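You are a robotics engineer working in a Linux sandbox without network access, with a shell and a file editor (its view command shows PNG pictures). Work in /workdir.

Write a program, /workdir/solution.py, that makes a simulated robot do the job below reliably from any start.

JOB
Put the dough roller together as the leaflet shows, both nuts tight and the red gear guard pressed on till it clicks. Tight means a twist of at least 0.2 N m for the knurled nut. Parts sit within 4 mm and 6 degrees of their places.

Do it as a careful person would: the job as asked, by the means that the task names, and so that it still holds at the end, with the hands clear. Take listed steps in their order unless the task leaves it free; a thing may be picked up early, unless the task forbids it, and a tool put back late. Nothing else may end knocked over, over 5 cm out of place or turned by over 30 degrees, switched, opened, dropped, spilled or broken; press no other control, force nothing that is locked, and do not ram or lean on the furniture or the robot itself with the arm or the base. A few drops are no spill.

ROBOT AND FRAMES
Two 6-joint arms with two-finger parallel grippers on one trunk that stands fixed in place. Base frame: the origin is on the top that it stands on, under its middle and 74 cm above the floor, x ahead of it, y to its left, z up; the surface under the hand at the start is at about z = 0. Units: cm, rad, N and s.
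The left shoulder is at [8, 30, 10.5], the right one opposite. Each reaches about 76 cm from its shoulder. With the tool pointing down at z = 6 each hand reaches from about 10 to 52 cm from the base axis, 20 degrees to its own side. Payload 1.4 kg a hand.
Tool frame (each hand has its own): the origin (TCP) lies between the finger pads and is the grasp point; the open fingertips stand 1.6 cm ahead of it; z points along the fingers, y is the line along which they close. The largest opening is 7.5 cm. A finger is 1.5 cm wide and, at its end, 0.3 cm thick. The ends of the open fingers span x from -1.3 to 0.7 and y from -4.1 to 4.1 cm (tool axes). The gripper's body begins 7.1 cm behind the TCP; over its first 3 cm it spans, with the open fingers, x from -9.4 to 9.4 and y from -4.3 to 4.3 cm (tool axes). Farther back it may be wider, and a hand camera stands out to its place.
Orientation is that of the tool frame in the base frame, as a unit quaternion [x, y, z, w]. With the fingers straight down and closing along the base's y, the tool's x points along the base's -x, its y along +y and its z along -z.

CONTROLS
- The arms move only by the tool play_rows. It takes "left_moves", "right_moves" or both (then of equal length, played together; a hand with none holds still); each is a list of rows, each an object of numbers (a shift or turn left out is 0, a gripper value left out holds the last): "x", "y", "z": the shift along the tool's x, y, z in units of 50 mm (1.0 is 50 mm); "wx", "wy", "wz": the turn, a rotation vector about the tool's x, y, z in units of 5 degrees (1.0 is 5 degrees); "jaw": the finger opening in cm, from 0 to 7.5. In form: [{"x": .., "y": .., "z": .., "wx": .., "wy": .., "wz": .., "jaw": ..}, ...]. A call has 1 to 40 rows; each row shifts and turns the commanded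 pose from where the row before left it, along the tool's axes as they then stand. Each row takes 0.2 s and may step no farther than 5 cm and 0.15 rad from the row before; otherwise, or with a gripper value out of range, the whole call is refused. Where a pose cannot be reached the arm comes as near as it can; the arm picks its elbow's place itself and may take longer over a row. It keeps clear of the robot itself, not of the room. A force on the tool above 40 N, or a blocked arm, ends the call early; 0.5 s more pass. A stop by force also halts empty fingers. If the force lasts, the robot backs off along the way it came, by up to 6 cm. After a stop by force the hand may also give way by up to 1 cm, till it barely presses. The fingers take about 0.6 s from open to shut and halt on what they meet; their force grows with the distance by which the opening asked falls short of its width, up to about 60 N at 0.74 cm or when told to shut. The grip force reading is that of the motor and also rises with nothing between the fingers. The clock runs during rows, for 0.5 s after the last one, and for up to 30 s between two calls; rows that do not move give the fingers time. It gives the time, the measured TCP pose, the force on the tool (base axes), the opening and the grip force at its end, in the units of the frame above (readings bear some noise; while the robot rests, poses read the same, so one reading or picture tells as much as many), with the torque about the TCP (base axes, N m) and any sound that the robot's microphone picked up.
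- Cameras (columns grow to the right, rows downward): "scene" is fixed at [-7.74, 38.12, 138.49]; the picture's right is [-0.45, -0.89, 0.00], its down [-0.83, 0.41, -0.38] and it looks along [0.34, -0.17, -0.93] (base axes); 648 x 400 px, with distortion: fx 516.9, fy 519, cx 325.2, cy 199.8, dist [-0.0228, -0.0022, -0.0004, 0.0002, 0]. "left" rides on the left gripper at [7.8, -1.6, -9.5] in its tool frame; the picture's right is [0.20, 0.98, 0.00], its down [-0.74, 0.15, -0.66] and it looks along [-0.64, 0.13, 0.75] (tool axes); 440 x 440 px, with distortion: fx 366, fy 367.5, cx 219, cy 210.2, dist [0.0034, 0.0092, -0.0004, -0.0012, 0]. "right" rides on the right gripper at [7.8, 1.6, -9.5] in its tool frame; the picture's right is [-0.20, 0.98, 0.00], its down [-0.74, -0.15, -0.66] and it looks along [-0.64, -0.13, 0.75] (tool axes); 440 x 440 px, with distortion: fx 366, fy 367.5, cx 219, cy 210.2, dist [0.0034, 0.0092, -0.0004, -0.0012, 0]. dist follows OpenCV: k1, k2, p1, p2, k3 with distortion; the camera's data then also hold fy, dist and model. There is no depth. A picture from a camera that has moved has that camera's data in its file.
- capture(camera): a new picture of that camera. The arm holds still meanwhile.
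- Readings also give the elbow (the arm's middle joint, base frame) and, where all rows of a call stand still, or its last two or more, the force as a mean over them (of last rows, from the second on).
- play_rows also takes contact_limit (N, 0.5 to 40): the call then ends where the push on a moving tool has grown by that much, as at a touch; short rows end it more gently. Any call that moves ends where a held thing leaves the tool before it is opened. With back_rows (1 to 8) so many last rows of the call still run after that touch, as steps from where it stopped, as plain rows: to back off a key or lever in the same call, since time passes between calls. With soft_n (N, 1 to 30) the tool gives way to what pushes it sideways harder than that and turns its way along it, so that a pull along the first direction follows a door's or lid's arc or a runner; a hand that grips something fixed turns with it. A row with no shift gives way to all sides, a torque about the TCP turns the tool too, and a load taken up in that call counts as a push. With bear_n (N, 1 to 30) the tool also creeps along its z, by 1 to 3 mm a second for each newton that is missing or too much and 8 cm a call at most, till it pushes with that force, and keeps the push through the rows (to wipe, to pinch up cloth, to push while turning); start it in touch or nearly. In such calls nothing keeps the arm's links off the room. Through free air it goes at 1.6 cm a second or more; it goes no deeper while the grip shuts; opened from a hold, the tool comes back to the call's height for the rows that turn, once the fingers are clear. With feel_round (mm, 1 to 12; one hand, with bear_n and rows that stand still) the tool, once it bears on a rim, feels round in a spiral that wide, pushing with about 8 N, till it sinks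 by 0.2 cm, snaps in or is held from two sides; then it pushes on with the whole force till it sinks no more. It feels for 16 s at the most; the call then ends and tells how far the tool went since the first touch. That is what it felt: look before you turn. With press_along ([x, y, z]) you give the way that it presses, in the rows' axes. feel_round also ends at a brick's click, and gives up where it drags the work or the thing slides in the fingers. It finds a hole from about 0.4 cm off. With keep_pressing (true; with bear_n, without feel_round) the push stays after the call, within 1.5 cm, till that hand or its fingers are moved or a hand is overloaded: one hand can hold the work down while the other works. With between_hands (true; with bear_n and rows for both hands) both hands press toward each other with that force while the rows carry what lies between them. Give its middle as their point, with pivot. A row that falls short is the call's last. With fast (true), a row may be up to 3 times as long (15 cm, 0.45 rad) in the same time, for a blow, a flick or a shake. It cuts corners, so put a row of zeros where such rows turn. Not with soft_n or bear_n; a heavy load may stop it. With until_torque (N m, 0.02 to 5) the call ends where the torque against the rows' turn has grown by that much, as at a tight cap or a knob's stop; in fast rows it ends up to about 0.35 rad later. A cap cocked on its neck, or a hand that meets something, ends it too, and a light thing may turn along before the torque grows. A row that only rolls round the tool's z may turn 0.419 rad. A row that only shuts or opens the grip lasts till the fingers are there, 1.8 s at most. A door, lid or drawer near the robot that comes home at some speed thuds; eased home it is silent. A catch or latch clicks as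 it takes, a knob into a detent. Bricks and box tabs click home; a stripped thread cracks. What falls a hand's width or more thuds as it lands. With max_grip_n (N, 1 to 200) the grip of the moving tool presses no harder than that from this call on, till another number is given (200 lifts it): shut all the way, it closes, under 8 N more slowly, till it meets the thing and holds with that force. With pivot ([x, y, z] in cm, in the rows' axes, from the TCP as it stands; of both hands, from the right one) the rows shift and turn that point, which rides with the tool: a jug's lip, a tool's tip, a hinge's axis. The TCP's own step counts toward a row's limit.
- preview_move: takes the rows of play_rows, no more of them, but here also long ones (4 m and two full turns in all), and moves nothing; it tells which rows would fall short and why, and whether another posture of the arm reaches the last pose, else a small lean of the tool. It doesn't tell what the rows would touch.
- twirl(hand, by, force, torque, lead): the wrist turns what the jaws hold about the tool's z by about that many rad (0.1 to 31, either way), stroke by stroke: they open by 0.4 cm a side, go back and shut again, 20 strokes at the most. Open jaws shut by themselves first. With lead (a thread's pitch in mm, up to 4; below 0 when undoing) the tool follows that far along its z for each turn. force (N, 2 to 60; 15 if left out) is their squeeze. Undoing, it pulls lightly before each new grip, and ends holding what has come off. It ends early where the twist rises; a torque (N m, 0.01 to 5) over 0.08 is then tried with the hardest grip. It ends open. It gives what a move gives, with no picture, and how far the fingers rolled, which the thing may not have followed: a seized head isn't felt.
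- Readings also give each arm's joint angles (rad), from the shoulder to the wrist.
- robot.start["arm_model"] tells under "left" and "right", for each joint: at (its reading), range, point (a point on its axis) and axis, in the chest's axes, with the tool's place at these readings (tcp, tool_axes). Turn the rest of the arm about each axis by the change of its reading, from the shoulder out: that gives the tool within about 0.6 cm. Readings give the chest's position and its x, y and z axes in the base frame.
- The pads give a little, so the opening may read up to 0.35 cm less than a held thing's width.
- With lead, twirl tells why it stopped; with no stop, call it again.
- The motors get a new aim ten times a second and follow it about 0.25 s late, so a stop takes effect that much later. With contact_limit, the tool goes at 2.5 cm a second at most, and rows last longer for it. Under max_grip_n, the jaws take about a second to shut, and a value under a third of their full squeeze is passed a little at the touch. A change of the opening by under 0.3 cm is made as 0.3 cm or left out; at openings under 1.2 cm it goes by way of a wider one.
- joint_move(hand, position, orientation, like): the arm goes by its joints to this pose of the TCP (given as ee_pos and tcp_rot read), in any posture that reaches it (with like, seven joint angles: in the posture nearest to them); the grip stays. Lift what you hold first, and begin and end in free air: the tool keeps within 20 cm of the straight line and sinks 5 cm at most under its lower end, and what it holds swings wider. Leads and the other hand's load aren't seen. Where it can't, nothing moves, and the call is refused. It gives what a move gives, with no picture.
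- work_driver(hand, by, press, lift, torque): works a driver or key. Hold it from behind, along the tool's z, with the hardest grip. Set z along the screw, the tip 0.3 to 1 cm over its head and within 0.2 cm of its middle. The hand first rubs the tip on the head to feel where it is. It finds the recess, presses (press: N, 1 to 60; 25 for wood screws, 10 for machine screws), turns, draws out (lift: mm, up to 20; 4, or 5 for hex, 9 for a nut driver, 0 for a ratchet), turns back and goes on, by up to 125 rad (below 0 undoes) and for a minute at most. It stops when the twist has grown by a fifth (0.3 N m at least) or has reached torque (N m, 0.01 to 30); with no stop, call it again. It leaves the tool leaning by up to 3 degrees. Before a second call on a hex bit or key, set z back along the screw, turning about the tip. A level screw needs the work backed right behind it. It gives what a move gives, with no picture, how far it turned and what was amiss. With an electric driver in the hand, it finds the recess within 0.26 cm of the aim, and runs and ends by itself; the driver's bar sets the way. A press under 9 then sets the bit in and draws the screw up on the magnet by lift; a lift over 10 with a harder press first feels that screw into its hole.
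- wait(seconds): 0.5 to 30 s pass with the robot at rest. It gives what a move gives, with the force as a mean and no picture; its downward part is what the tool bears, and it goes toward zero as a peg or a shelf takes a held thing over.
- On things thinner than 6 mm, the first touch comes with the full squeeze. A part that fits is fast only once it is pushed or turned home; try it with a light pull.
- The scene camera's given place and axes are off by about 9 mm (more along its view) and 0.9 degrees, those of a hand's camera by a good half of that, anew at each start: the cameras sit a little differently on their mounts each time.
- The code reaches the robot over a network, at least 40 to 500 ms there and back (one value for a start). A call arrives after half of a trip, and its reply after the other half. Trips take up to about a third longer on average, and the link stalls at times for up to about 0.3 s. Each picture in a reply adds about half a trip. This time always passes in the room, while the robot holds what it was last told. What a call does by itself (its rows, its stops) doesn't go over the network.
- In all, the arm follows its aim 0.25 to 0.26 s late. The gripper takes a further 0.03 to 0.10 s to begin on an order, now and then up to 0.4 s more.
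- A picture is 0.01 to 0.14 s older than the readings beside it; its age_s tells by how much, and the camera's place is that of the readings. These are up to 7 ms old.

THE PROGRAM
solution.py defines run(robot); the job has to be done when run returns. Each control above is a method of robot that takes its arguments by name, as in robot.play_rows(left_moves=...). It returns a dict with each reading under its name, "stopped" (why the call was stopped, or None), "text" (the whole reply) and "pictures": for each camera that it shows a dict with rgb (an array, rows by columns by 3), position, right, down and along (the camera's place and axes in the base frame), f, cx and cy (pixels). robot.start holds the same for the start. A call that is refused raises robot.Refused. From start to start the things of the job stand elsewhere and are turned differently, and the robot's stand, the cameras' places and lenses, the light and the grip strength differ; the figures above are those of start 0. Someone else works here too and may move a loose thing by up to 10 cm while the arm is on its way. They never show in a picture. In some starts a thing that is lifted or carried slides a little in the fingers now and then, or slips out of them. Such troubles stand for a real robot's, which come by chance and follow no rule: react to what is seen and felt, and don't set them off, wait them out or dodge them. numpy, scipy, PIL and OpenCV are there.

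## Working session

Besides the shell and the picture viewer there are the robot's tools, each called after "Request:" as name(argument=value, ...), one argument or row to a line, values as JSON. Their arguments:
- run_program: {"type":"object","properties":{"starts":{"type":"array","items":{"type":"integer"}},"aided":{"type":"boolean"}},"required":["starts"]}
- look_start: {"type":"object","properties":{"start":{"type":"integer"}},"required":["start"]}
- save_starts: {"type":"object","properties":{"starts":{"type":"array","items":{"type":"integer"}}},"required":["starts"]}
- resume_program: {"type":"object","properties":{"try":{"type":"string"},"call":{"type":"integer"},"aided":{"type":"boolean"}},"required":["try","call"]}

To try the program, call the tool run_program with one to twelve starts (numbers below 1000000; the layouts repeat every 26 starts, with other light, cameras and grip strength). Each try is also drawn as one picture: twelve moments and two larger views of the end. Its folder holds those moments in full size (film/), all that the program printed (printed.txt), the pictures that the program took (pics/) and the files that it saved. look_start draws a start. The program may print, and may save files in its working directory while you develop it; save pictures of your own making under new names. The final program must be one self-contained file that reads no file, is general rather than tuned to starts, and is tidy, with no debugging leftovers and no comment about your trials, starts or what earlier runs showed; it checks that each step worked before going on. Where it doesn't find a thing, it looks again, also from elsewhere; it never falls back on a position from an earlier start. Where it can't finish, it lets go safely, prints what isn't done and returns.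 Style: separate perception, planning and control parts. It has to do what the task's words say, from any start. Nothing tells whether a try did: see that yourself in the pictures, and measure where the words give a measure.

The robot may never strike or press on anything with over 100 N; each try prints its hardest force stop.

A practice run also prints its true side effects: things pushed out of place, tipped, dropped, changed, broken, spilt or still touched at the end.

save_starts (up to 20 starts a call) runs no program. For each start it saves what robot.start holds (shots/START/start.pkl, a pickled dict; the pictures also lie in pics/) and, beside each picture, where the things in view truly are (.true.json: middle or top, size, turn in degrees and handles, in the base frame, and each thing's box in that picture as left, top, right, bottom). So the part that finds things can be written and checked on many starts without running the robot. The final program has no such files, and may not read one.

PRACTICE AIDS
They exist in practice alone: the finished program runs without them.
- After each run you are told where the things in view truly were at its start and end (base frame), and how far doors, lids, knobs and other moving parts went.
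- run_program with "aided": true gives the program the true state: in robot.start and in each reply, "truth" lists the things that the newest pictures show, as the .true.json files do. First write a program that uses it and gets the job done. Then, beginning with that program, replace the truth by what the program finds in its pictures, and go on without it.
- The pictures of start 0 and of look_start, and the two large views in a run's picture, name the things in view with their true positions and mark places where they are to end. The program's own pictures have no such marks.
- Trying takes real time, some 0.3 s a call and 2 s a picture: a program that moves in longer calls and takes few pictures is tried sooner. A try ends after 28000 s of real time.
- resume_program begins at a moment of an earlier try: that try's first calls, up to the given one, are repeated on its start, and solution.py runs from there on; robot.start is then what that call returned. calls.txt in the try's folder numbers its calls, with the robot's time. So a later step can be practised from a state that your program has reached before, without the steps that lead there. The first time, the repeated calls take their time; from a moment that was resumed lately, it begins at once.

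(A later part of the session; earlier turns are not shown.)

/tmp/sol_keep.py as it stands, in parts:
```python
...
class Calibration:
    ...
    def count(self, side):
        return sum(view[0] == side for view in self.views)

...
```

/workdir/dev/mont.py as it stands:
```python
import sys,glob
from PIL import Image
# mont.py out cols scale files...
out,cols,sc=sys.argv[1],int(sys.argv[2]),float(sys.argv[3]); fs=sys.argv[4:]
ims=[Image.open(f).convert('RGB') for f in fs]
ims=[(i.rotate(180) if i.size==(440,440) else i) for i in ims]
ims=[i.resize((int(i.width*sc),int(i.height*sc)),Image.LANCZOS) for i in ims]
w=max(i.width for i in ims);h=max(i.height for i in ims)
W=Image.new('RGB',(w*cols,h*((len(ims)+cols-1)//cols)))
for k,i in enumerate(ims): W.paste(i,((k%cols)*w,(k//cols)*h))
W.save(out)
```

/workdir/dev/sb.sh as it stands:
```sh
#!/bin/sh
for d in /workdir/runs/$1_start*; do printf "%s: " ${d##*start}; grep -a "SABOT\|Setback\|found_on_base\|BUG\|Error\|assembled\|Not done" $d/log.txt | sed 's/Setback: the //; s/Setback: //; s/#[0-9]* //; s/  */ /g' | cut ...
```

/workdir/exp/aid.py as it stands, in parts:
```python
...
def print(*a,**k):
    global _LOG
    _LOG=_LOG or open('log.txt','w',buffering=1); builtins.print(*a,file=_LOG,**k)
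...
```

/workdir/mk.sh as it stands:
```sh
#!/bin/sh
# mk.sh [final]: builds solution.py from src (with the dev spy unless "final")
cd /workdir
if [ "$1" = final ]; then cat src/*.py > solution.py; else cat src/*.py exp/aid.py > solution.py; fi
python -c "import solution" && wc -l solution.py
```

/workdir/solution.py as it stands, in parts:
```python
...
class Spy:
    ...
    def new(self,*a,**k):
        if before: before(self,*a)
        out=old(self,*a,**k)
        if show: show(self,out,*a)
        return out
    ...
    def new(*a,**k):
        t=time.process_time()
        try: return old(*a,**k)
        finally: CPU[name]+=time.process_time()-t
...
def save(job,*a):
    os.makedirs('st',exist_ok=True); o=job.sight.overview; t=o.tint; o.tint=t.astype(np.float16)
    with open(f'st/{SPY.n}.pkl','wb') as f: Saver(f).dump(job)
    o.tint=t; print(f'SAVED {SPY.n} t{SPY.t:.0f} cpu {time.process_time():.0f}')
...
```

```bash
cd /workdir; sh dev/sb.sh 049; for d in runs/049_*; do echo $d; grep -m12 " frame [lr] " $d/log.txt | head -8 | awk '{printf "%s%s ",$3,$4}'; echo; grep "heard\|off_seat.*None\|assembled\|Not done" $d/log.txt | cut -c1-140; done; python - <<'E'
from PIL import Image
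import glob
fs=sorted(glob.glob('runs/049_*/film.png')); ims=[Image.open(f) for f in fs]; print(ims[0].size)
import os; print(os.listdir('runs/049_start2042/film'))
E
```

```text
2019:  The dough roller is assembled.;
2020:  short bearing is not where the hand expects it; The dough roller is assembled.;
2021: 2x fingers do not get round the guard; The dough roller is assembled.;
2022:  cap does not go in; The dough roller is assembled.;
2042:  The dough roller is assembled.;
2043:  The dough roller is assembled.;
runs/049_start2019
r0.64/1137 r0.68/1310 r0.68/1249 l0.69/1219 l0.64/998 l0.69/881 l0.62/379 l0.69/550 
  #486 l {}  [32.4, 24.73, 12.84] F [1.5, -1.9, 17.3] M [0.03, 1.23, 0.0] o 5.53 {'heard': 'snap'}
The dough roller is assembled.
runs/049_start2020
l0.66/1186 l0.66/847 l0.64/976 r0.62/872 r0.58/1042 r0.56/930 r0.61/286 r0.66/407 
  #507 r {}  [28.65, -30.63, 10.88] F [3.3, -1.5, 15.5] M [-0.09, 0.95, 0.01] o 5.53 {'heard': 'snap'}
The dough roller is assembled.
runs/049_start2021
r0.67/1030 r0.68/1122 r0.68/1085 l0.70/1087 l0.73/724 l0.69/931 l0.68/515 l0.66/512 
  #615 l {}  [45.25, 33.89, 10.89] F [5.5, -1.0, 16.3] M [0.08, 1.02, 0.08] o 5.53 {'heard': 'snap'}
The dough roller is assembled.
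runs/049_start2022
l0.72/831 l0.71/989 l0.69/963 r0.69/919 r0.68/1050 r0.69/770 r0.62/438 r0.63/411 
  #664 r {}  [29.28, -10.64, 12.8] F [1.1, 2.4, 14.8] M [-0.75, 0.13, -0.15] o 5.53 {'heard': 'snap'}
The dough roller is assembled.
runs/049_start2042
l0.64/1367 l0.63/1274 l0.64/1267 r0.64/1023 r0.62/1109 r0.65/930 r0.68/501 r0.69/616 
  #492 r {}  [21.26, 4.16, 11.07] F [2.8, 5.7, 15.0] M [-0.97, 1.07, 0.06] o 5.52 {'heard': 'snap'}
The dough roller is assembled.
runs/049_start2043
r0.66/1097 r0.64/1111 r0.68/1203 l0.67/1285 l0.69/1014 l0.68/1264 l0.66/597 l0.62/424 
  #461 l {}  [35.39, 18.0, 13.69] F [3.3, -0.7, 14.8] M [0.6, 0.86, 0.06] o 5.52 {'heard': 'snap'}
The dough roller is assembled.
(1280, 1000)
['03_167s.png', '09_912s.png', '08_733s.png', '05_371s.png', '10_1024s.png', '00_0s.png', '04_269s.png', '11_1209s.png', '06_476s.png', '02_104s.png', '07_641s.png', '01_59s.png']
```

```bash
cd /workdir; ./mk.sh final; cp solution.py old/solution_050.py; python - <<'E'
import ast,re,collections
s=open('solution.py').read(); t=ast.parse(s)
names=collections.Counter(re.findall(r'[A-Za-z_]\w*',s))
defs=[n.name for n in ast.walk(t) if isinstance(n,(ast.FunctionDef,ast.ClassDef))]+[x.id for n in t.body if isinstance(n,ast.Assign) for tg in n.targets for x in ast.walk(tg) if isinstance(x,ast.Name)]
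print('unused',[d for d in defs if names[d]<2]); print('prints',s.count('print('),'open',len(re.findall(r'\bopen\(',s)),'longest line',max(map(len,s.splitlines())))
from PIL import Image
import glob
ims=[Image.open(f).convert('RGB') for f in sorted(glob.glob('runs/049_*/film.png'))]
W=Image.new('RGB',(1280*2,400*3))
for k,i in enumerate(ims): W.paste(i.crop((0,600,1280,1000)),((k%2)*1280,(k//2)*400))
W.save('/tmp/m.png')
E
head -30 solution.py
```

```text
2863 solution.py
unused ['__post_init__']
prints 2 open 0 longest line 145
"""Assembles the dough roller as its leaflet shows.

Lengths are in cm, angles in rad, forces in N. A pose is a 4 x 4 matrix.
"""
import collections
import functools
import itertools
from dataclasses import dataclass, field

import cv2
import numpy as np
from scipy.optimize import least_squares
from scipy.sparse.csgraph import dijkstra
from scipy.spatial import ConvexHull, cKDTree
from scipy.spatial.distance import cdist
from scipy.spatial.transform import Rotation

# ======================================================================================
# Geometry
# ======================================================================================

UP = np.array([0.0, 0.0, 1.0])
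DEG = np.pi / 180


def rot_x(a):
    c, s = np.cos(a), np.sin(a)
    return np.array([[1, 0, 0], [0, c, -s], [0, s, c]])
```

View /tmp/m.png

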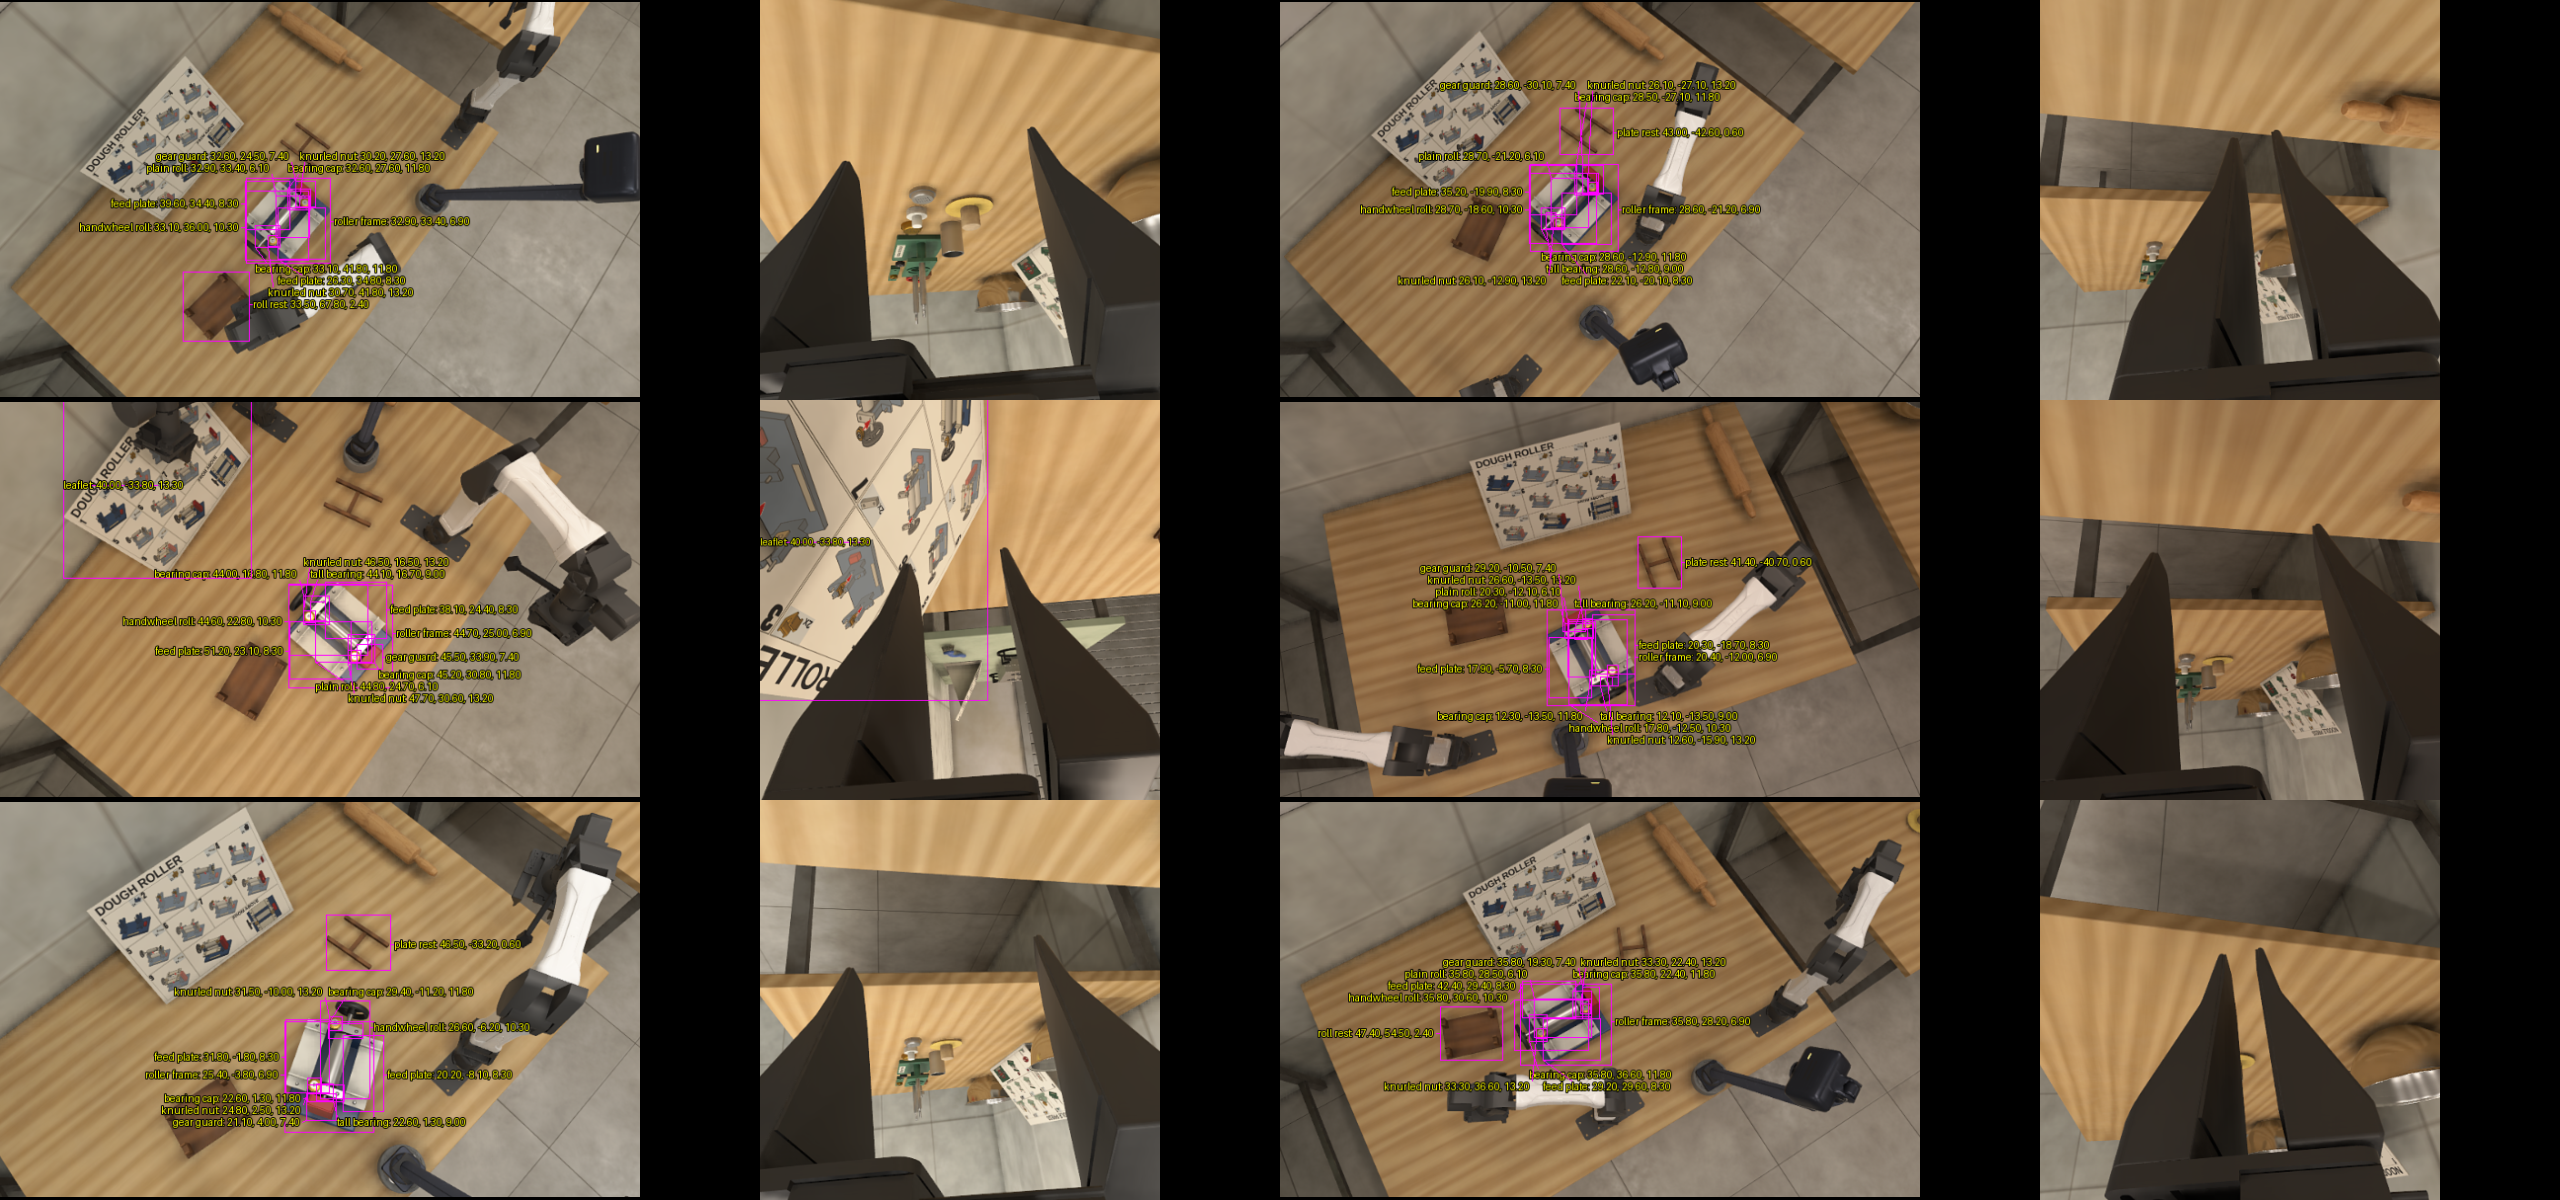

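Request:
run_program(
  starts=[2023,2024,2025,2026,2027,2029],
)

```text
start 2023: the program ran to its end; ended at 2111 s after 748 calls; force stops 0; side effects: none; picture: runs/050_start2023/film.png
truly, at the start (base frame, cm): roller frame middle [29.5, 5.1, 6.9], turned -33.0 degrees; short bearing middle [49.0, 0.4, 1.2], turned 172.0 degrees; tall bearing middle [34.1, -46.6, 2.1], turned 151.0 degrees; bearing cap middle [23.2, -15.8, 0.6], turned -175.0 degrees; short bearing middle [23.0, -23.6, 1.2], turned 123.0 degrees; tall bearing middle [13.4, -34.3, 2.1], turned 5.0 degrees; plain roll middle [36.6, 30.9, 4.6], turned -88.0 degrees; handwheel roll middle [45.5, 33.4, 4.6], turned -88.0 degrees; feed plate middle [31.2, -22.7, 2.1], turned -76.0 degrees; feed plate middle [52.8, -29.2, 1.7], turned -67.0 degrees; knurled nut middle [54.6, 11.6, 0.9], turned 48.0 degrees; knurled nut middle [22.6, 23.9, 0.9], turned 73.0 degrees; gear guard middle [35.6, 47.6, 6.0], turned 32.0 degrees; roll rest middle [41.2, 32.1, 2.4], turned -88.0 degrees; plate rest middle [54.0, -20.5, 0.6], turned -111.0 degrees; rolling pin middle [66.6, -53.0, 2.8], turned 0.0 degrees
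truly, at the end (base frame, cm): roller frame middle [29.5, 5.1, 6.9], turned -33.0 degrees; tall bearing middle [22.5, 9.7, 9.0], turned 147.0 degrees; bearing cap middle [22.6, 9.7, 11.8], turned 147.0 degrees; tall bearing middle [34.5, 1.9, 9.0], turned -33.0 degrees; bearing cap middle [34.4, 1.9, 11.8], turned 147.0 degrees; plain roll middle [29.4, 5.2, 6.1], turned -33.0 degrees; handwheel roll middle [27.5, 6.5, 10.3], turned -33.0 degrees; feed plate middle [24.8, 0.2, 8.3], turned -33.0 degrees; feed plate middle [32.2, 11.3, 8.3], turned -33.0 degrees; knurled nut middle [33.0, -0.3, 13.2], turned -11.0 degrees; knurled nut middle [21.2, 7.6, 13.2], turned -72.0 degrees; gear guard middle [37.0, 0.2, 7.4], turned -34.0 degrees; roll rest middle [41.1, 32.1, 2.4], turned -88.0 degrees
Setback: the short bearing is not where the hand expects it
Setback: the fingers do not get round the tall bearing
Setback: the fingers do not get round the tall bearing
Setback: the fingers do not get round the tall bearing
Setback: the cap is not where it was
Setback: the fingers missed the cap
Setback: the cap is not where the hand expects it
Setback: the fingers missed the cap
Setback: the fingers missed the cap
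Setback: no way to bring the cap to its place
Setback: the cap is not where it was
The dough roller is assembled.

start 2024: the program ran to its end; ended at 1257 s after 562 calls; force stops 0; side effects: none; picture: runs/050_start2024/film.png
truly, at the start (base frame, cm): roller frame middle [36.6, 18.3, 6.9], turned -90.0 degrees; short bearing middle [10.9, -4.5, 1.2], turned -176.0 degrees; tall bearing middle [20.4, 10.6, 2.1], turned -168.0 degrees; bearing cap middle [40.9, -27.8, 0.6], turned 25.0 degrees; short bearing middle [42.7, -0.5, 1.2], turned -37.0 degrees; tall bearing middle [19.8, -17.5, 2.1], turned 23.0 degrees; bearing cap middle [32.3, -4.1, 0.6], turned 51.0 degrees; plain roll middle [34.0, 42.6, 4.6], turned -91.0 degrees; handwheel roll middle [43.0, 44.7, 4.6], turned -91.0 degrees; feed plate middle [58.5, 13.3, 0.9], turned 110.0 degrees; feed plate middle [57.3, -8.5, 0.9], turned -105.0 degrees; knurled nut middle [54.1, 49.4, 0.9], turned -95.0 degrees; knurled nut middle [26.3, 35.4, 0.9], turned -20.0 degrees; gear guard middle [21.2, 22.9, 6.0], turned -7.0 degrees; roll rest middle [38.6, 43.6, 2.4], turned -91.0 degrees; plate rest middle [44.6, -10.0, 0.6], turned -90.0 degrees
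truly, at the end (base frame, cm): roller frame middle [36.6, 18.3, 6.9], turned -90.0 degrees; tall bearing middle [36.7, 26.7, 9.0], turned -90.0 degrees; bearing cap middle [36.6, 12.4, 11.8], turned -90.0 degrees; tall bearing middle [36.6, 12.4, 9.0], turned 90.0 degrees; bearing cap middle [36.6, 26.5, 11.8], turned 90.0 degrees; plain roll middle [36.7, 18.5, 6.1], turned -90.0 degrees; handwheel roll middle [36.7, 20.9, 10.3], turned -90.0 degrees; feed plate middle [30.1, 19.5, 8.3], turned 90.0 degrees; feed plate middle [43.3, 19.6, 8.3], turned 90.0 degrees; knurled nut middle [34.1, 12.4, 13.2], turned -48.0 degrees; knurled nut middle [34.2, 26.6, 13.2], turned -152.0 degrees; gear guard middle [36.6, 9.4, 7.4], turned -90.0 degrees; roll rest middle [38.6, 43.6, 2.4], turned -91.0 degrees
Setback: the cap is not where the hand expects it
The dough roller is assembled.

start 2025: the program ran to its end; ended at 1232 s after 635 calls; force stops 0; side effects: none; picture: runs/050_start2025/film.png
truly, at the start (base frame, cm): roller frame middle [53.2, -19.1, 6.9], turned 101.0 degrees; short bearing middle [59.0, -40.9, 1.2], turned -84.0 degrees; tall bearing middle [30.4, -44.4, 2.1], turned 71.0 degrees; bearing cap middle [22.3, -12.1, 0.6], turned 117.0 degrees; short bearing middle [37.6, -31.2, 1.2], turned 126.0 degrees; bearing cap middle [17.6, -62.3, 0.6], turned 149.0 degrees; plain roll middle [42.1, 10.3, 4.6], turned -59.0 degrees; handwheel roll middle [48.7, 16.9, 4.6], turned -59.0 degrees; feed plate middle [30.1, -19.9, 0.9], turned -179.0 degrees; feed plate middle [41.6, -52.7, 0.9], turned -177.0 degrees; knurled nut middle [21.7, 25.9, 0.9], turned 165.0 degrees; knurled nut middle [29.3, 4.7, 0.9], turned 156.0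 degrees; gear guard middle [19.9, 7.8, 6.0], turned 164.0 degrees; plate rest middle [44.6, -40.0, 0.6], turned -90.0 degrees; roll rest middle [45.5, 13.6, 2.4], turned -59.0 degrees; leaflet middle [76.5, -10.8, 13.3], turned -88.0 degrees
truly, at the end (base frame, cm): roller frame middle [53.2, -19.1, 6.9], turned 101.0 degrees; bearing cap middle [52.1, -13.2, 11.8], turned 101.0 degrees; tall bearing middle [52.1, -13.3, 9.0], turned 101.0 degrees; bearing cap middle [54.9, -27.3, 11.8], turned -79.0 degrees; plain roll middle [53.3, -19.2, 6.1], turned 101.0 degrees; handwheel roll middle [53.8, -21.6, 10.3], turned 101.0 degrees; feed plate middle [59.9, -19.1, 8.3], turned 101.0 degrees; feed plate middle [47.0, -21.6, 8.3], turned -79.0 degrees; knurled nut middle [54.5, -12.8, 13.2], turned 92.0 degrees; knurled nut middle [57.3, -26.8, 13.2], turned 80.0 degrees; gear guard middle [51.5, -10.3, 7.4], turned 101.0 degrees; plate rest middle [44.6, -40.0, 0.6], turned -90.0 degrees
The dough roller is assembled.

start 2026: the program ran to its end; ended at 1408 s after 604 calls; force stops 0; side effects: none; picture: runs/050_start2026/film.png
truly, at the start (base frame, cm): roller frame middle [22.9, 5.9, 6.9], turned 59.0 degrees; short bearing middle [14.6, -31.5, 1.2], turned 132.0 degrees; tall bearing middle [31.9, -24.5, 2.1], turned 103.0 degrees; bearing cap middle [10.5, -11.2, 0.6], turned -82.0 degrees; short bearing middle [50.1, -11.2, 1.2], turned -18.0 degrees; tall bearing middle [66.4, -18.2, 2.1], turned -59.0 degrees; bearing cap middle [34.4, -31.4, 0.6], turned -91.0 degrees; plain roll middle [44.8, 22.8, 4.6], turned -103.0 degrees; handwheel roll middle [54.1, 23.0, 4.6], turned -103.0 degrees; feed plate middle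 [54.4, 5.3, 0.9], turned 3.0 degrees; feed plate middle [47.6, -32.1, 1.7], turned 95.0 degrees; knurled nut middle [25.2, 24.3, 0.9], turned 47.0 degrees; knurled nut middle [27.0, 30.9, 0.9], turned -54.0 degrees; plate rest middle [43.5, -23.0, 0.6], turned -88.0 degrees; roll rest middle [49.5, 22.8, 2.4], turned -103.0 degrees; rolling pin middle [66.6, -53.0, 2.8], turned 0.0 degrees
truly, at the end (base frame, cm): roller frame middle [22.9, 5.9, 6.9], turned 59.0 degrees; short bearing middle [25.9, 10.9, 5.7], turned -121.0 degrees; tall bearing middle [18.6, -1.2, 9.0], turned 59.0 degrees; bearing cap middle [18.6, -1.2, 11.8], turned -122.0 degrees; short bearing middle [18.5, -1.1, 5.7], turned 59.0 degrees; tall bearing middle [26.0, 11.0, 9.0], turned 59.0 degrees; bearing cap middle [25.9, 11.0, 11.8], turned 59.0 degrees; plain roll middle [22.7, 5.8, 6.1], turned 59.0 degrees; handwheel roll middle [21.7, 3.8, 10.3], turned 59.0 degrees; feed plate middle [27.9, 1.5, 8.3], turned 59.0 degrees; feed plate middle [16.7, 8.3, 8.3], turned -121.0 degrees; knurled nut middle [20.7, -2.5, 13.2], turned -60.0 degrees; knurled nut middle [28.1, 9.6, 13.2], turned -127.0 degrees; gear guard middle [27.5, 13.5, 7.4], turned 59.0 degrees
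Setback: the short bearing is not where the hand expects it
Setback: the short bearing does not sit well between the fingers
The dough roller is assembled.

start 2027: the program ran to its end; ended at 1261 s after 554 calls; force stops 0; side effects: none; picture: runs/050_start2027/film.png
truly, at the start (base frame, cm): roller frame middle [18.2, 12.2, 6.9], turned 179.0 degrees; short bearing middle [51.1, 29.4, 1.2], turned -140.0 degrees; tall bearing middle [26.4, -15.8, 2.1], turned -80.0 degrees; bearing cap middle [38.9, 7.1, 0.6], turned -89.0 degrees; short bearing middle [32.5, 28.3, 1.2], turned -22.0 degrees; tall bearing middle [47.9, -12.3, 2.1], turned -130.0 degrees; bearing cap middle [31.7, -7.7, 0.6], turned 177.0 degrees; plain roll middle [34.3, 54.2, 4.6], turned -85.0 degrees; handwheel roll middle [43.1, 57.2, 4.6], turned -85.0 degrees; feed plate middle [41.4, 19.2, 0.9], turned -88.0 degrees; feed plate middle [57.6, -4.1, 0.9], turned -106.0 degrees; knurled nut middle [15.2, 42.3, 0.9], turned 40.0 degrees; knurled nut middle [34.5, 20.4, 0.9], turned -57.0 degrees; gear guard middle [56.1, 52.0, 6.0], turned -32.0 degrees; roll rest middle [38.8, 55.6, 2.4], turned -85.0 degrees; rolling pin middle [66.6, -33.0, 2.8], turned 0.0 degrees
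truly, at the end (base frame, cm): roller frame middle [18.2, 12.2, 6.9], turned 179.0 degrees; tall bearing middle [12.3, 12.3, 9.0], turned -1.0 degrees; bearing cap middle [12.4, 12.4, 11.8], turned 178.0 degrees; tall bearing middle [26.6, 12.0, 9.0], turned -1.0 degrees; bearing cap middle [26.6, 12.1, 11.8], turned 180.0 degrees; plain roll middle [18.5, 12.2, 6.1], turned 179.0 degrees; handwheel roll middle [20.7, 12.2, 10.3], turned 179.0 degrees; feed plate middle [19.3, 5.6, 8.3], turned 179.0 degrees; feed plate middle [19.5, 18.7, 8.3], turned 179.0 degrees; knurled nut middle [26.6, 14.6, 13.2], turned 30.0 degrees; knurled nut middle [12.4, 14.9, 13.2], turned 138.0 degrees; gear guard middle [9.3, 12.4, 7.4], turned 179.0 degrees; roll rest middle [38.2, 55.0, 2.4], turned -86.0 degrees
The dough roller is assembled.

start 2029: the program ran to its end; ended at 1314 s after 553 calls; force stops 0; side effects: none; picture: runs/050_start2029/film.png
truly, at the start (base frame, cm): roller frame middle [35.3, 24.2, 6.9], turned -148.0 degrees; short bearing middle [34.5, -21.0, 1.2], turned -126.0 degrees; tall bearing middle [17.6, 3.5, 2.1], turned 130.0 degrees; bearing cap middle [21.5, -14.3, 0.6], turned -113.0 degrees; short bearing middle [16.0, 26.2, 1.2], turned 20.0 degrees; tall bearing middle [37.4, 1.7, 2.1], turned 155.0 degrees; bearing cap middle [56.5, 22.8, 0.6], turned 153.0 degrees; plain roll middle [44.3, 49.0, 4.6], turned -64.0 degrees; handwheel roll middle [51.4, 55.0, 4.6], turned -64.0 degrees; feed plate middle [49.5, -0.3, 2.1], turned -62.0 degrees; feed plate middle [62.5, 3.9, 1.8], turned -3.0 degrees; knurled nut middle [30.8, 43.5, 0.9], turned -49.0 degrees; knurled nut middle [13.1, 44.3, 0.9], turned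 -159.0 degrees; gear guard middle [20.8, 52.5, 6.0], turned -166.0 degrees; roll rest middle [48.0, 52.0, 2.4], turned -64.0 degrees; rolling pin middle [66.6, -33.0, 2.8], turned 0.0 degrees
truly, at the end (base frame, cm): roller frame middle [35.3, 24.2, 6.9], turned -148.0 degrees; tall bearing middle [30.4, 21.0, 9.0], turned -148.0 degrees; bearing cap middle [30.4, 21.0, 11.8], turned -149.0 degrees; short bearing middle [42.4, 28.6, 5.7], turned -148.0 degrees; tall bearing middle [42.4, 28.6, 9.0], turned -148.0 degrees; bearing cap middle [42.4, 28.5, 11.8], turned 32.0 degrees; plain roll middle [35.5, 24.2, 6.1], turned -148.0 degrees; handwheel roll middle [37.4, 25.4, 10.3], turned -148.0 degrees; feed plate middle [39.9, 19.2, 8.3], turned -148.0 degrees; feed plate middle [32.9, 30.4, 8.3], turned 32.0 degrees; knurled nut middle [41.0, 30.7, 13.2], turned -100.0 degrees; knurled nut middle [29.0, 23.2, 13.2], turned -37.0 degrees; gear guard middle [27.8, 19.4, 7.4], turned -149.0 degrees; roll rest middle [47.4, 51.7, 2.4], turned -64.0 degrees
Setback: the short bearing is not where the hand expects it
The dough roller is assembled.
```

```bash
cd /workdir; cat runs/050_start2023/printed.txt | head -20; ls runs/050_start2023/pics/*.png | sort -t/ -k4 -n | wc -l; cd runs/050_start2023/pics; ls *_scene.png | sort -n | tr '\n' ' '; echo; ls *.png | sort -n | sed -n 1,130p | sed 's/.png//' | tr '\n' ' '; python ../../../dev/mont.py /tmp/m.png 4 0.9 $(ls *_scene.png | sort -n | sed -n 2,25p)
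```

```text
Setback: the short bearing is not where the hand expects it
Setback: the fingers do not get round the tall bearing
Setback: the fingers do not get round the tall bearing
Setback: the fingers do not get round the tall bearing
Setback: the cap is not where it was
Setback: the fingers missed the cap
Setback: the cap is not where the hand expects it
Setback: the fingers missed the cap
Setback: the fingers missed the cap
Setback: no way to bring the cap to its place
Setback: the cap is not where it was
The dough roller is assembled.
249
000_scene.png 007_scene.png 011_scene.png 015_scene.png 016_scene.png 068_scene.png 078_scene.png 112_scene.png 144_scene.png 173_scene.png 187_scene.png 201_scene.png 216_scene.png 240_scene.png 264_scene.png 289_scene.png 312_scene.png 320_scene.png 321_scene.png 324_scene.png 327_scene.png 350_scene.png 359_scene.png 375_scene.png 387_scene.png 392_scene.png 399_scene.png 400_scene.png 403_scene.png 406_scene.png 452_scene.png 473_scene.png 499_scene.png 580_scene.png 605_scene.png 706_scene.png 743_scene.png 768_scene.png 
000_left 000_right 000_scene 007_scene 011_scene 015_scene 016_scene 020_right 022_right 025_right 029_left 032_left 035_left 038_left 040_left 048_left 051_left 053_left 056_left 058_left 063_left 067_left 068_scene 072_right 075_right 078_scene 080_right 083_right 088_right 091_right 093_right 095_right 098_right 100_right 107_right 110_right 112_scene 116_left 118_left 123_left 127_left 129_left 132_left 134_left 135_left 137_left 139_left 143_left 144_scene 147_right 150_right 155_right 158_right 160_right 162_right 164_right 167_right 169_right 172_right 173_scene 177_left 180_right 187_scene 189_left 193_right 195_right 201_scene 203_left 207_right 210_right 216_scene 218_left 222_right 225_right 230_right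 233_right 240_scene 242_right 244_right 249_right 252_right 254_right 256_right 258_right 260_right 263_right 264_scene 267_left 269_left 275_left 278_left 280_left 282_left 285_left 288_left 289_scene 291_left 293_left 299_left 301_left 303_left 306_left 308_left 311_left 312_scene 315_left 317_left 320_scene 321_scene 324_scene 327_scene 330_left 332_left 334_left 337_right 340_right 342_right 350_scene 352_right 354_right 356_right 359_scene 361_right 363_right 365_right 375_scene 377_right 379_right 387_scene 389_right 
```

View /tmp/m.png

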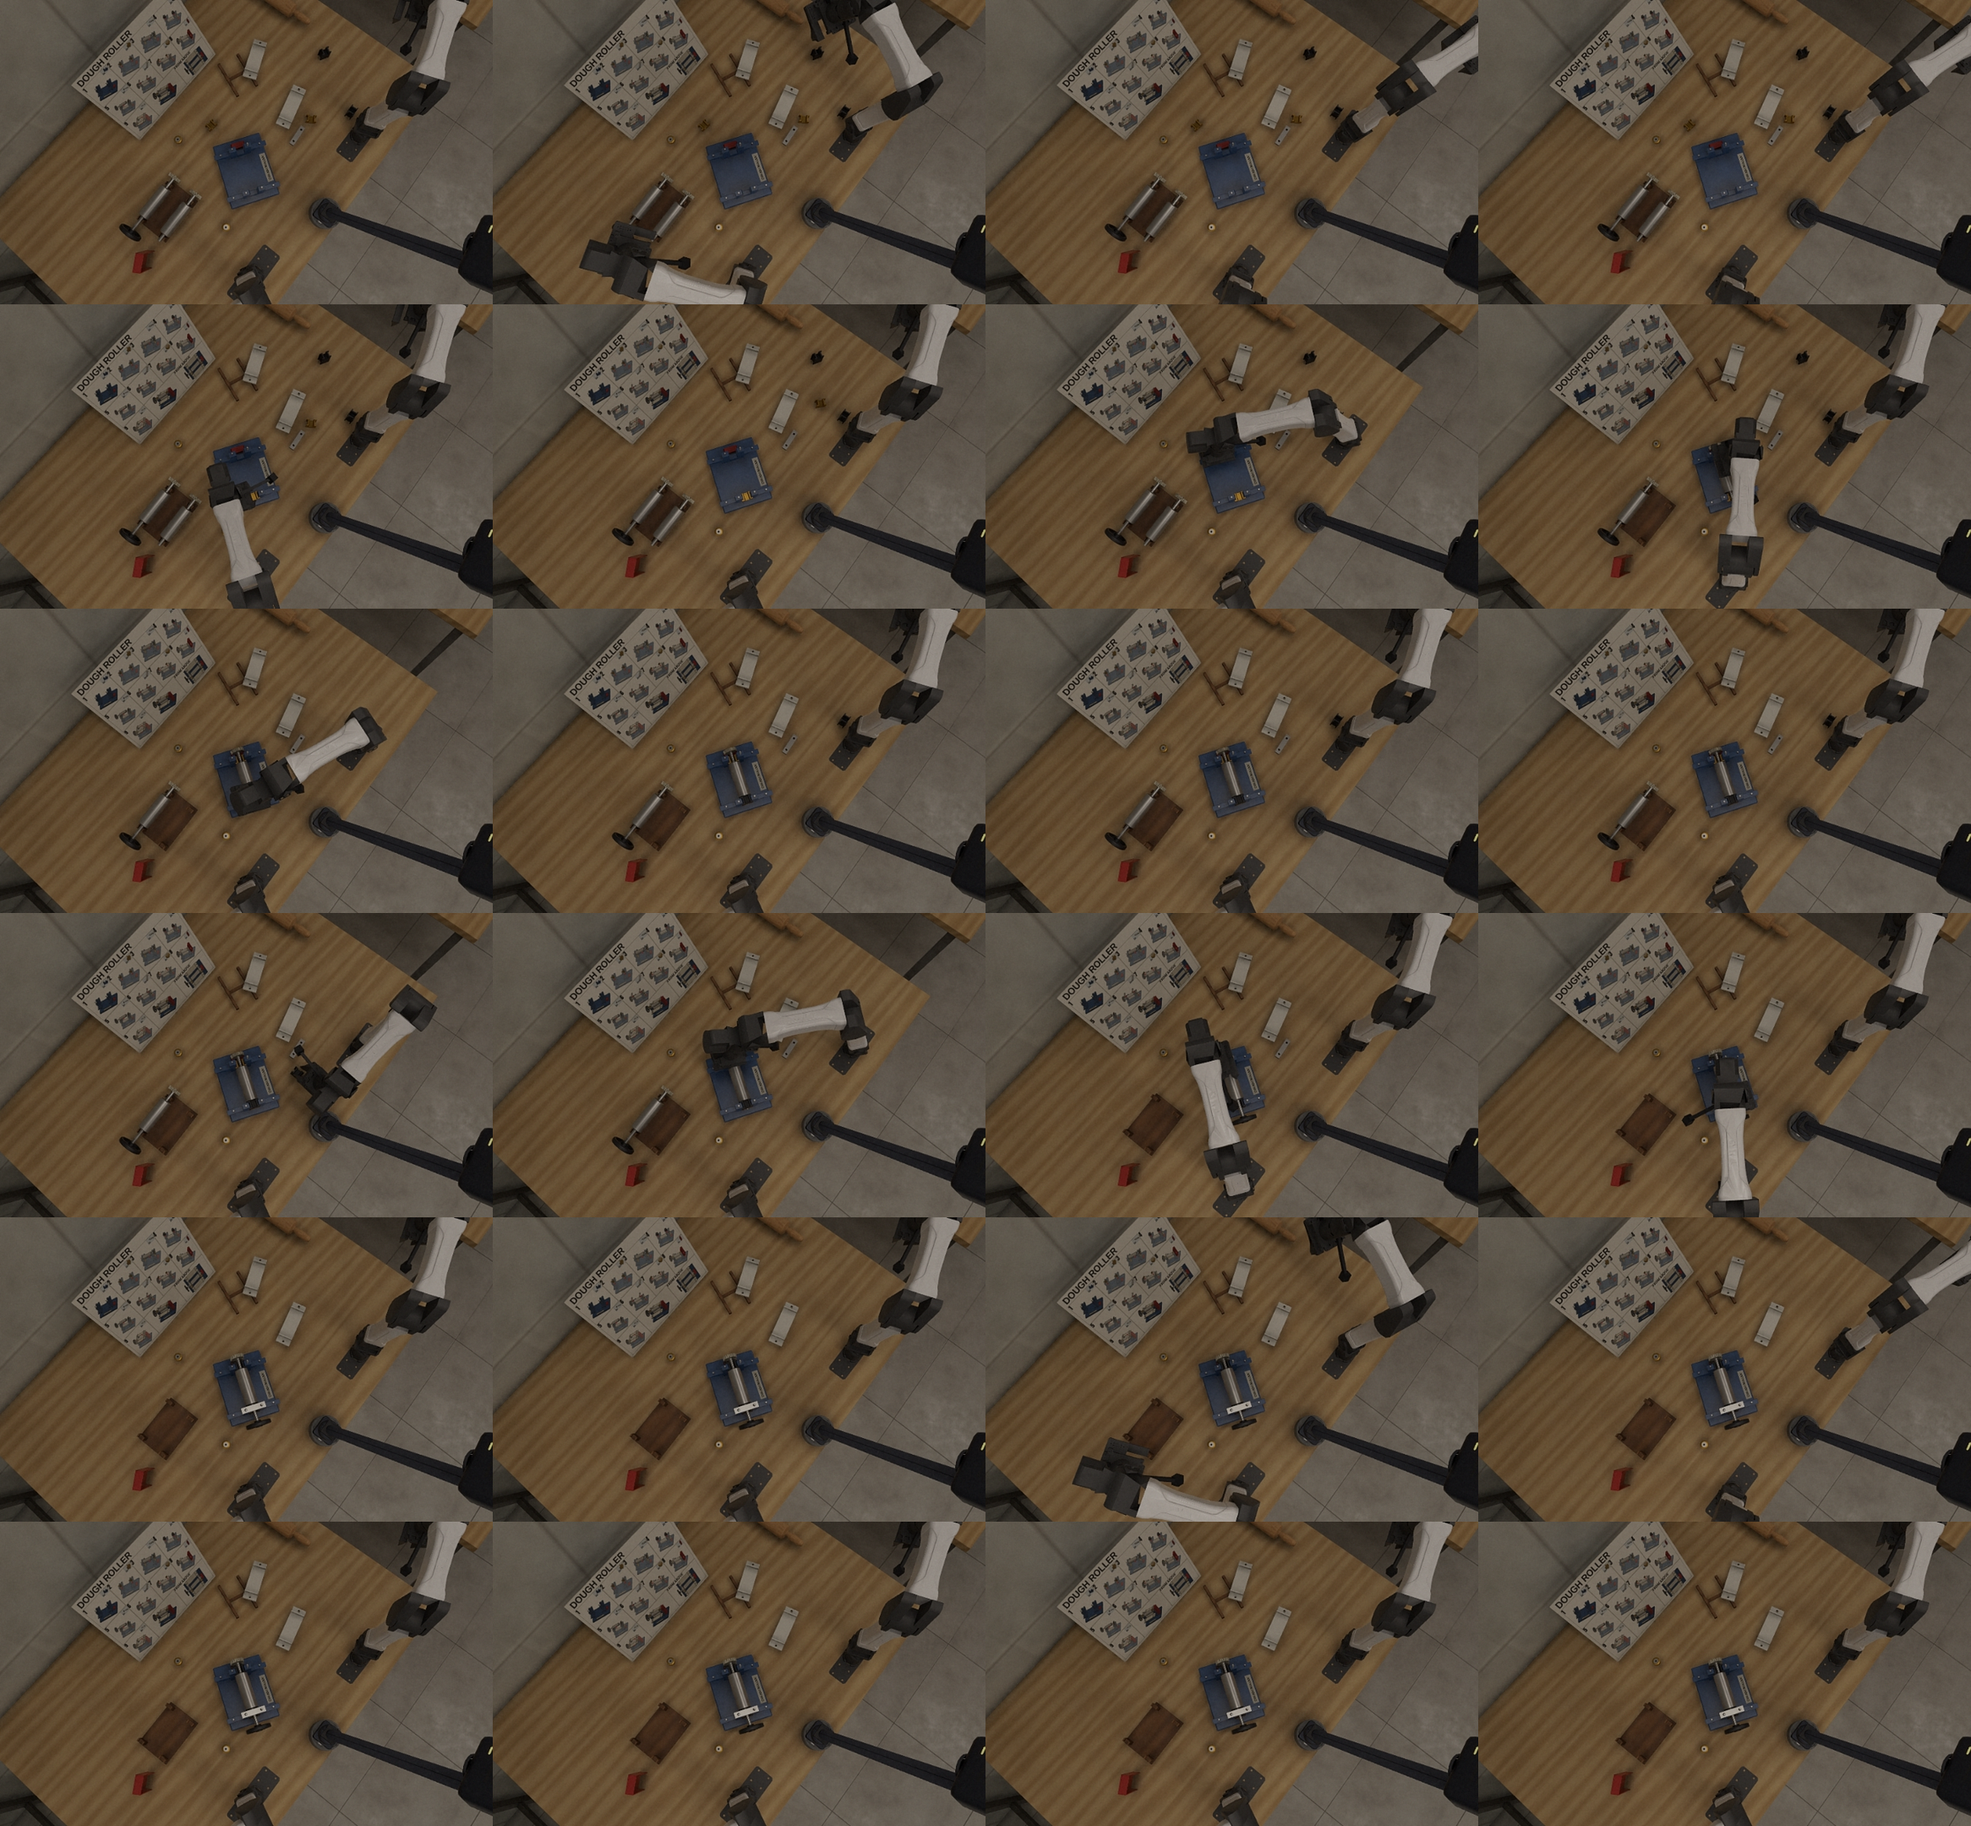

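Request:
run_program(
  starts=[2030,2031,2032,2033],
)

```text
start 2030: the program ran to its end; ended at 1266 s after 574 calls; force stops 0; side effects: none; picture: runs/051_start2030/film.png
truly, at the start (base frame, cm): roller frame middle [26.8, 9.1, 6.9], turned 94.0 degrees; short bearing middle [10.8, -16.8, 1.2], turned 168.0 degrees; tall bearing middle [12.5, -8.3, 2.1], turned 11.0 degrees; bearing cap middle [30.5, -12.8, 0.6], turned 98.0 degrees; short bearing middle [58.2, -5.7, 1.2], turned -170.0 degrees; tall bearing middle [20.4, -26.3, 2.1], turned 69.0 degrees; bearing cap middle [41.7, -20.7, 0.6], turned 36.0 degrees; plain roll middle [33.7, 39.2, 4.6], turned -96.0 degrees; handwheel roll middle [42.9, 40.4, 4.6], turned -96.0 degrees; feed plate middle [51.3, -19.7, 1.5], turned 7.0 degrees; feed plate middle [49.9, 11.8, 0.9], turned -117.0 degrees; knurled nut middle [24.4, 46.3, 0.9], turned 149.0 degrees; knurled nut middle [20.5, 39.6, 0.9], turned 25.0 degrees; gear guard middle [55.3, 28.5, 6.0], turned 31.0 degrees; roll rest middle [38.4, 39.7, 2.4], turned -96.0 degrees; plate rest middle [44.6, -10.0, 0.6], turned -90.0 degrees
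truly, at the end (base frame, cm): roller frame middle [26.8, 9.1, 6.9], turned 94.0 degrees; tall bearing middle [26.4, 15.0, 9.0], turned 94.0 degrees; bearing cap middle [27.5, 0.7, 11.8], turned 94.0 degrees; short bearing middle [26.4, 14.9, 5.7], turned -85.0 degrees; tall bearing middle [27.5, 0.7, 9.0], turned 94.0 degrees; bearing cap middle [26.3, 15.0, 11.8], turned -86.0 degrees; plain roll middle [26.8, 8.8, 6.1], turned 95.0 degrees; handwheel roll middle [27.1, 6.8, 10.3], turned 94.0 degrees; feed plate middle [20.3, 7.4, 8.3], turned 94.0 degrees; feed plate middle [33.5, 8.4, 8.3], turned -85.0 degrees; knurled nut middle [28.9, 15.1, 13.2], turned 78.0 degrees; knurled nut middle [29.9, 0.9, 13.2], turned 29.0 degrees; gear guard middle [26.2, 17.9, 7.4], turned 94.0 degrees; roll rest middle [38.1, 39.7, 2.4], turned -96.0 degrees
The dough roller is assembled.

start 2031: the program ran to its end; ended at 1533 s after 641 calls; force stops 0; side effects: none; picture: runs/051_start2031/film.png
truly, at the start (base frame, cm): roller frame middle [29.1, 38.1, 6.9], turned -89.0 degrees; short bearing middle [10.3, 45.5, 1.2], turned -170.0 degrees; tall bearing middle [5.6, 15.6, 2.1], turned -82.0 degrees; bearing cap middle [26.9, 1.5, 0.6], turned 131.0 degrees; short bearing middle [11.3, 21.7, 1.2], turned -155.0 degrees; tall bearing middle [11.0, -2.8, 2.1], turned 135.0 degrees; bearing cap middle [35.3, -9.5, 0.6], turned 52.0 degrees; plain roll middle [34.9, 63.7, 4.6], turned -82.0 degrees; handwheel roll middle [43.5, 67.1, 4.6], turned -82.0 degrees; feed plate middle [50.2, 9.4, 2.0], turned 31.0 degrees; feed plate middle [48.0, 29.5, 0.9], turned 64.0 degrees; knurled nut middle [22.0, 69.6, 0.9], turned -155.0 degrees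; knurled nut middle [12.0, 55.5, 0.9], turned -93.0 degrees; gear guard middle [27.4, 68.1, 6.0], turned -171.0 degrees; rolling pin middle [61.6, -23.0, 2.8], turned 0.0 degrees; plate rest middle [44.8, 7.1, 0.6], turned -82.0 degrees
truly, at the end (base frame, cm): roller frame middle [29.2, 38.1, 6.9], turned -89.0 degrees; tall bearing middle [29.1, 46.4, 9.0], turned -89.0 degrees; bearing cap middle [29.3, 32.2, 11.8], turned -88.0 degrees; bearing cap middle [29.0, 46.4, 11.8], turned 92.0 degrees; plain roll middle [29.1, 38.2, 6.1], turned -89.0 degrees; handwheel roll middle [29.2, 40.5, 10.3], turned -89.0 degrees; feed plate middle [22.5, 39.2, 8.3], turned 91.0 degrees; feed plate middle [35.8, 39.5, 8.3], turned 91.0 degrees; knurled nut middle [26.8, 32.2, 13.2], turned -117.0 degrees; knurled nut middle [26.5, 46.3, 13.2], turned 168.0 degrees; gear guard middle [29.4, 29.2, 7.4], turned -89.0 degrees; roll rest middle [38.4, 64.9, 2.4], turned -81.0 degrees
Setback: the plate does not go in
The dough roller is assembled.

start 2032: the program ran to its end; ended at 1526 s after 760 calls; force stops 0; side effects: none; picture: runs/051_start2032/film.png
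truly, at the start (base frame, cm): roller frame middle [24.9, 39.9, 6.9], turned 6.0 degrees; short bearing middle [25.4, 13.6, 1.2], turned 50.0 degrees; tall bearing middle [27.5, 23.0, 2.1], turned 64.0 degrees; bearing cap middle [20.0, 2.0, 0.6], turned -115.0 degrees; short bearing middle [30.2, 2.3, 1.2], turned -130.0 degrees; tall bearing middle [35.1, 21.5, 2.1], turned -121.0 degrees; bearing cap middle [44.7, -6.6, 0.6], turned -163.0 degrees; plain roll middle [33.0, 62.1, 4.6], turned -86.0 degrees; handwheel roll middle [41.8, 65.0, 4.6], turned -86.0 degrees; feed plate middle [58.2, 35.5, 0.9], turned -160.0 degrees; feed plate middle [51.7, -1.4, 1.6], turned -124.0 degrees; knurled nut middle [62.9, 44.3, 0.9], turned 158.0 degrees; gear guard middle [24.0, 65.6, 6.0], turned -25.0 degrees; roll rest middle [37.6, 63.5, 2.4], turned -86.0 degrees; rolling pin middle [66.6, -23.0, 2.8], turned 0.0 degrees; plate rest middle [49.4, 10.2, 0.6], turned -85.0 degrees
truly, at the end (base frame, cm): roller frame middle [25.2, 40.1, 6.9], turned 5.0 degrees; tall bearing middle [16.8, 39.4, 9.0], turned -175.0 degrees; bearing cap middle [31.1, 40.7, 11.8], turned -175.0 degrees; bearing cap middle [16.9, 39.3, 11.8], turned 6.0 degrees; plain roll middle [24.9, 40.0, 6.1], turned 5.0 degrees; handwheel roll middle [22.9, 40.0, 10.3], turned 5.0 degrees; feed plate middle [24.6, 33.5, 8.3], turned 5.0 degrees; feed plate middle [23.3, 46.6, 8.3], turned 6.0 degrees; knurled nut middle [17.1, 36.9, 13.2], turned 163.0 degrees; knurled nut middle [31.3, 38.2, 13.2], turned 92.0 degrees; gear guard middle [34.0, 41.0, 7.4], turned 6.0 degrees; roll rest middle [36.6, 63.0, 2.4], turned -86.0 degrees
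Setback: the short bearing is not where it was
Setback: the left arm was stopped: stopped in row 17 (left hand): the arm was blocked (upper arm on something outside); the commanded pose is now the measured one
Setback: the left arm was stopped: stopped in row 16 (left hand): the arm was blocked (upper arm on something outside); the commanded pose is now the measured one
Setback: the guard does not click
The dough roller is assembled.

start 2033: the program ran to its end; ended at 1835 s after 891 calls; force stops 0; side effects: none; picture: runs/051_start2033/film.png
truly, at the start (base frame, cm): roller frame middle [56.4, 17.0, 6.9], turned 92.0 degrees; short bearing middle [35.5, 21.1, 1.2], turned 67.0 degrees; tall bearing middle [52.9, -1.5, 2.1], turned -175.0 degrees; bearing cap middle [18.2, 19.9, 0.6], turned -157.0 degrees; short bearing middle [28.9, 6.2, 1.2], turned 177.0 degrees; tall bearing middle [33.0, -29.5, 2.1], turned -87.0 degrees; bearing cap middle [16.7, 3.0, 0.6], turned -9.0 degrees; plain roll middle [38.2, 38.6, 4.6], turned -79.0 degrees; handwheel roll middle [46.7, 42.5, 4.6], turned -79.0 degrees; feed plate middle [24.7, -28.4, 0.9], turned 92.0 degrees; feed plate middle [50.2, -18.1, 1.6], turned 106.0 degrees; knurled nut middle [24.2, 17.0, 0.9], turned -66.0 degrees; knurled nut middle [37.9, 63.5, 0.9], turned 98.0 degrees; gear guard middle [26.3, 42.1, 6.0], turned -179.0 degrees; roll rest middle [42.6, 40.5, 2.4], turned -79.0 degrees; plate rest middle [39.2, -14.2, 0.6], turned -66.0 degrees
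truly, at the end (base frame, cm): roller frame middle [56.4, 16.9, 6.9], turned 92.0 degrees; short bearing middle [56.3, 22.8, 5.7], turned 92.0 degrees; tall bearing middle [56.3, 22.9, 9.0], turned -88.0 degrees; bearing cap middle [56.7, 8.7, 11.8], turned -88.0 degrees; short bearing middle [56.8, 8.5, 5.7], turned -88.0 degrees; tall bearing middle [56.8, 8.5, 9.0], turned 92.0 degrees; bearing cap middle [56.2, 22.9, 11.8], turned 92.0 degrees; plain roll middle [56.5, 16.9, 6.1], turned 92.0 degrees; handwheel roll middle [56.6, 14.6, 10.3], turned 92.0 degrees; feed plate middle [49.9, 15.4, 8.3], turned 92.0 degrees; feed plate middle [63.1, 15.9, 8.3], turned -88.0 degrees; knurled nut middle [58.7, 22.9, 13.2], turned -126.0 degrees; knurled nut middle [59.2, 8.7, 13.2], turned -3.0 degrees; gear guard middle [56.1, 25.8, 7.4], turned 92.0 degrees; roll rest middle [41.6, 40.2, 2.4], turned -79.0 degrees
Setback: the short bearing does not go in
Setback: the handwheel roll does not go in
The dough roller is assembled.
```

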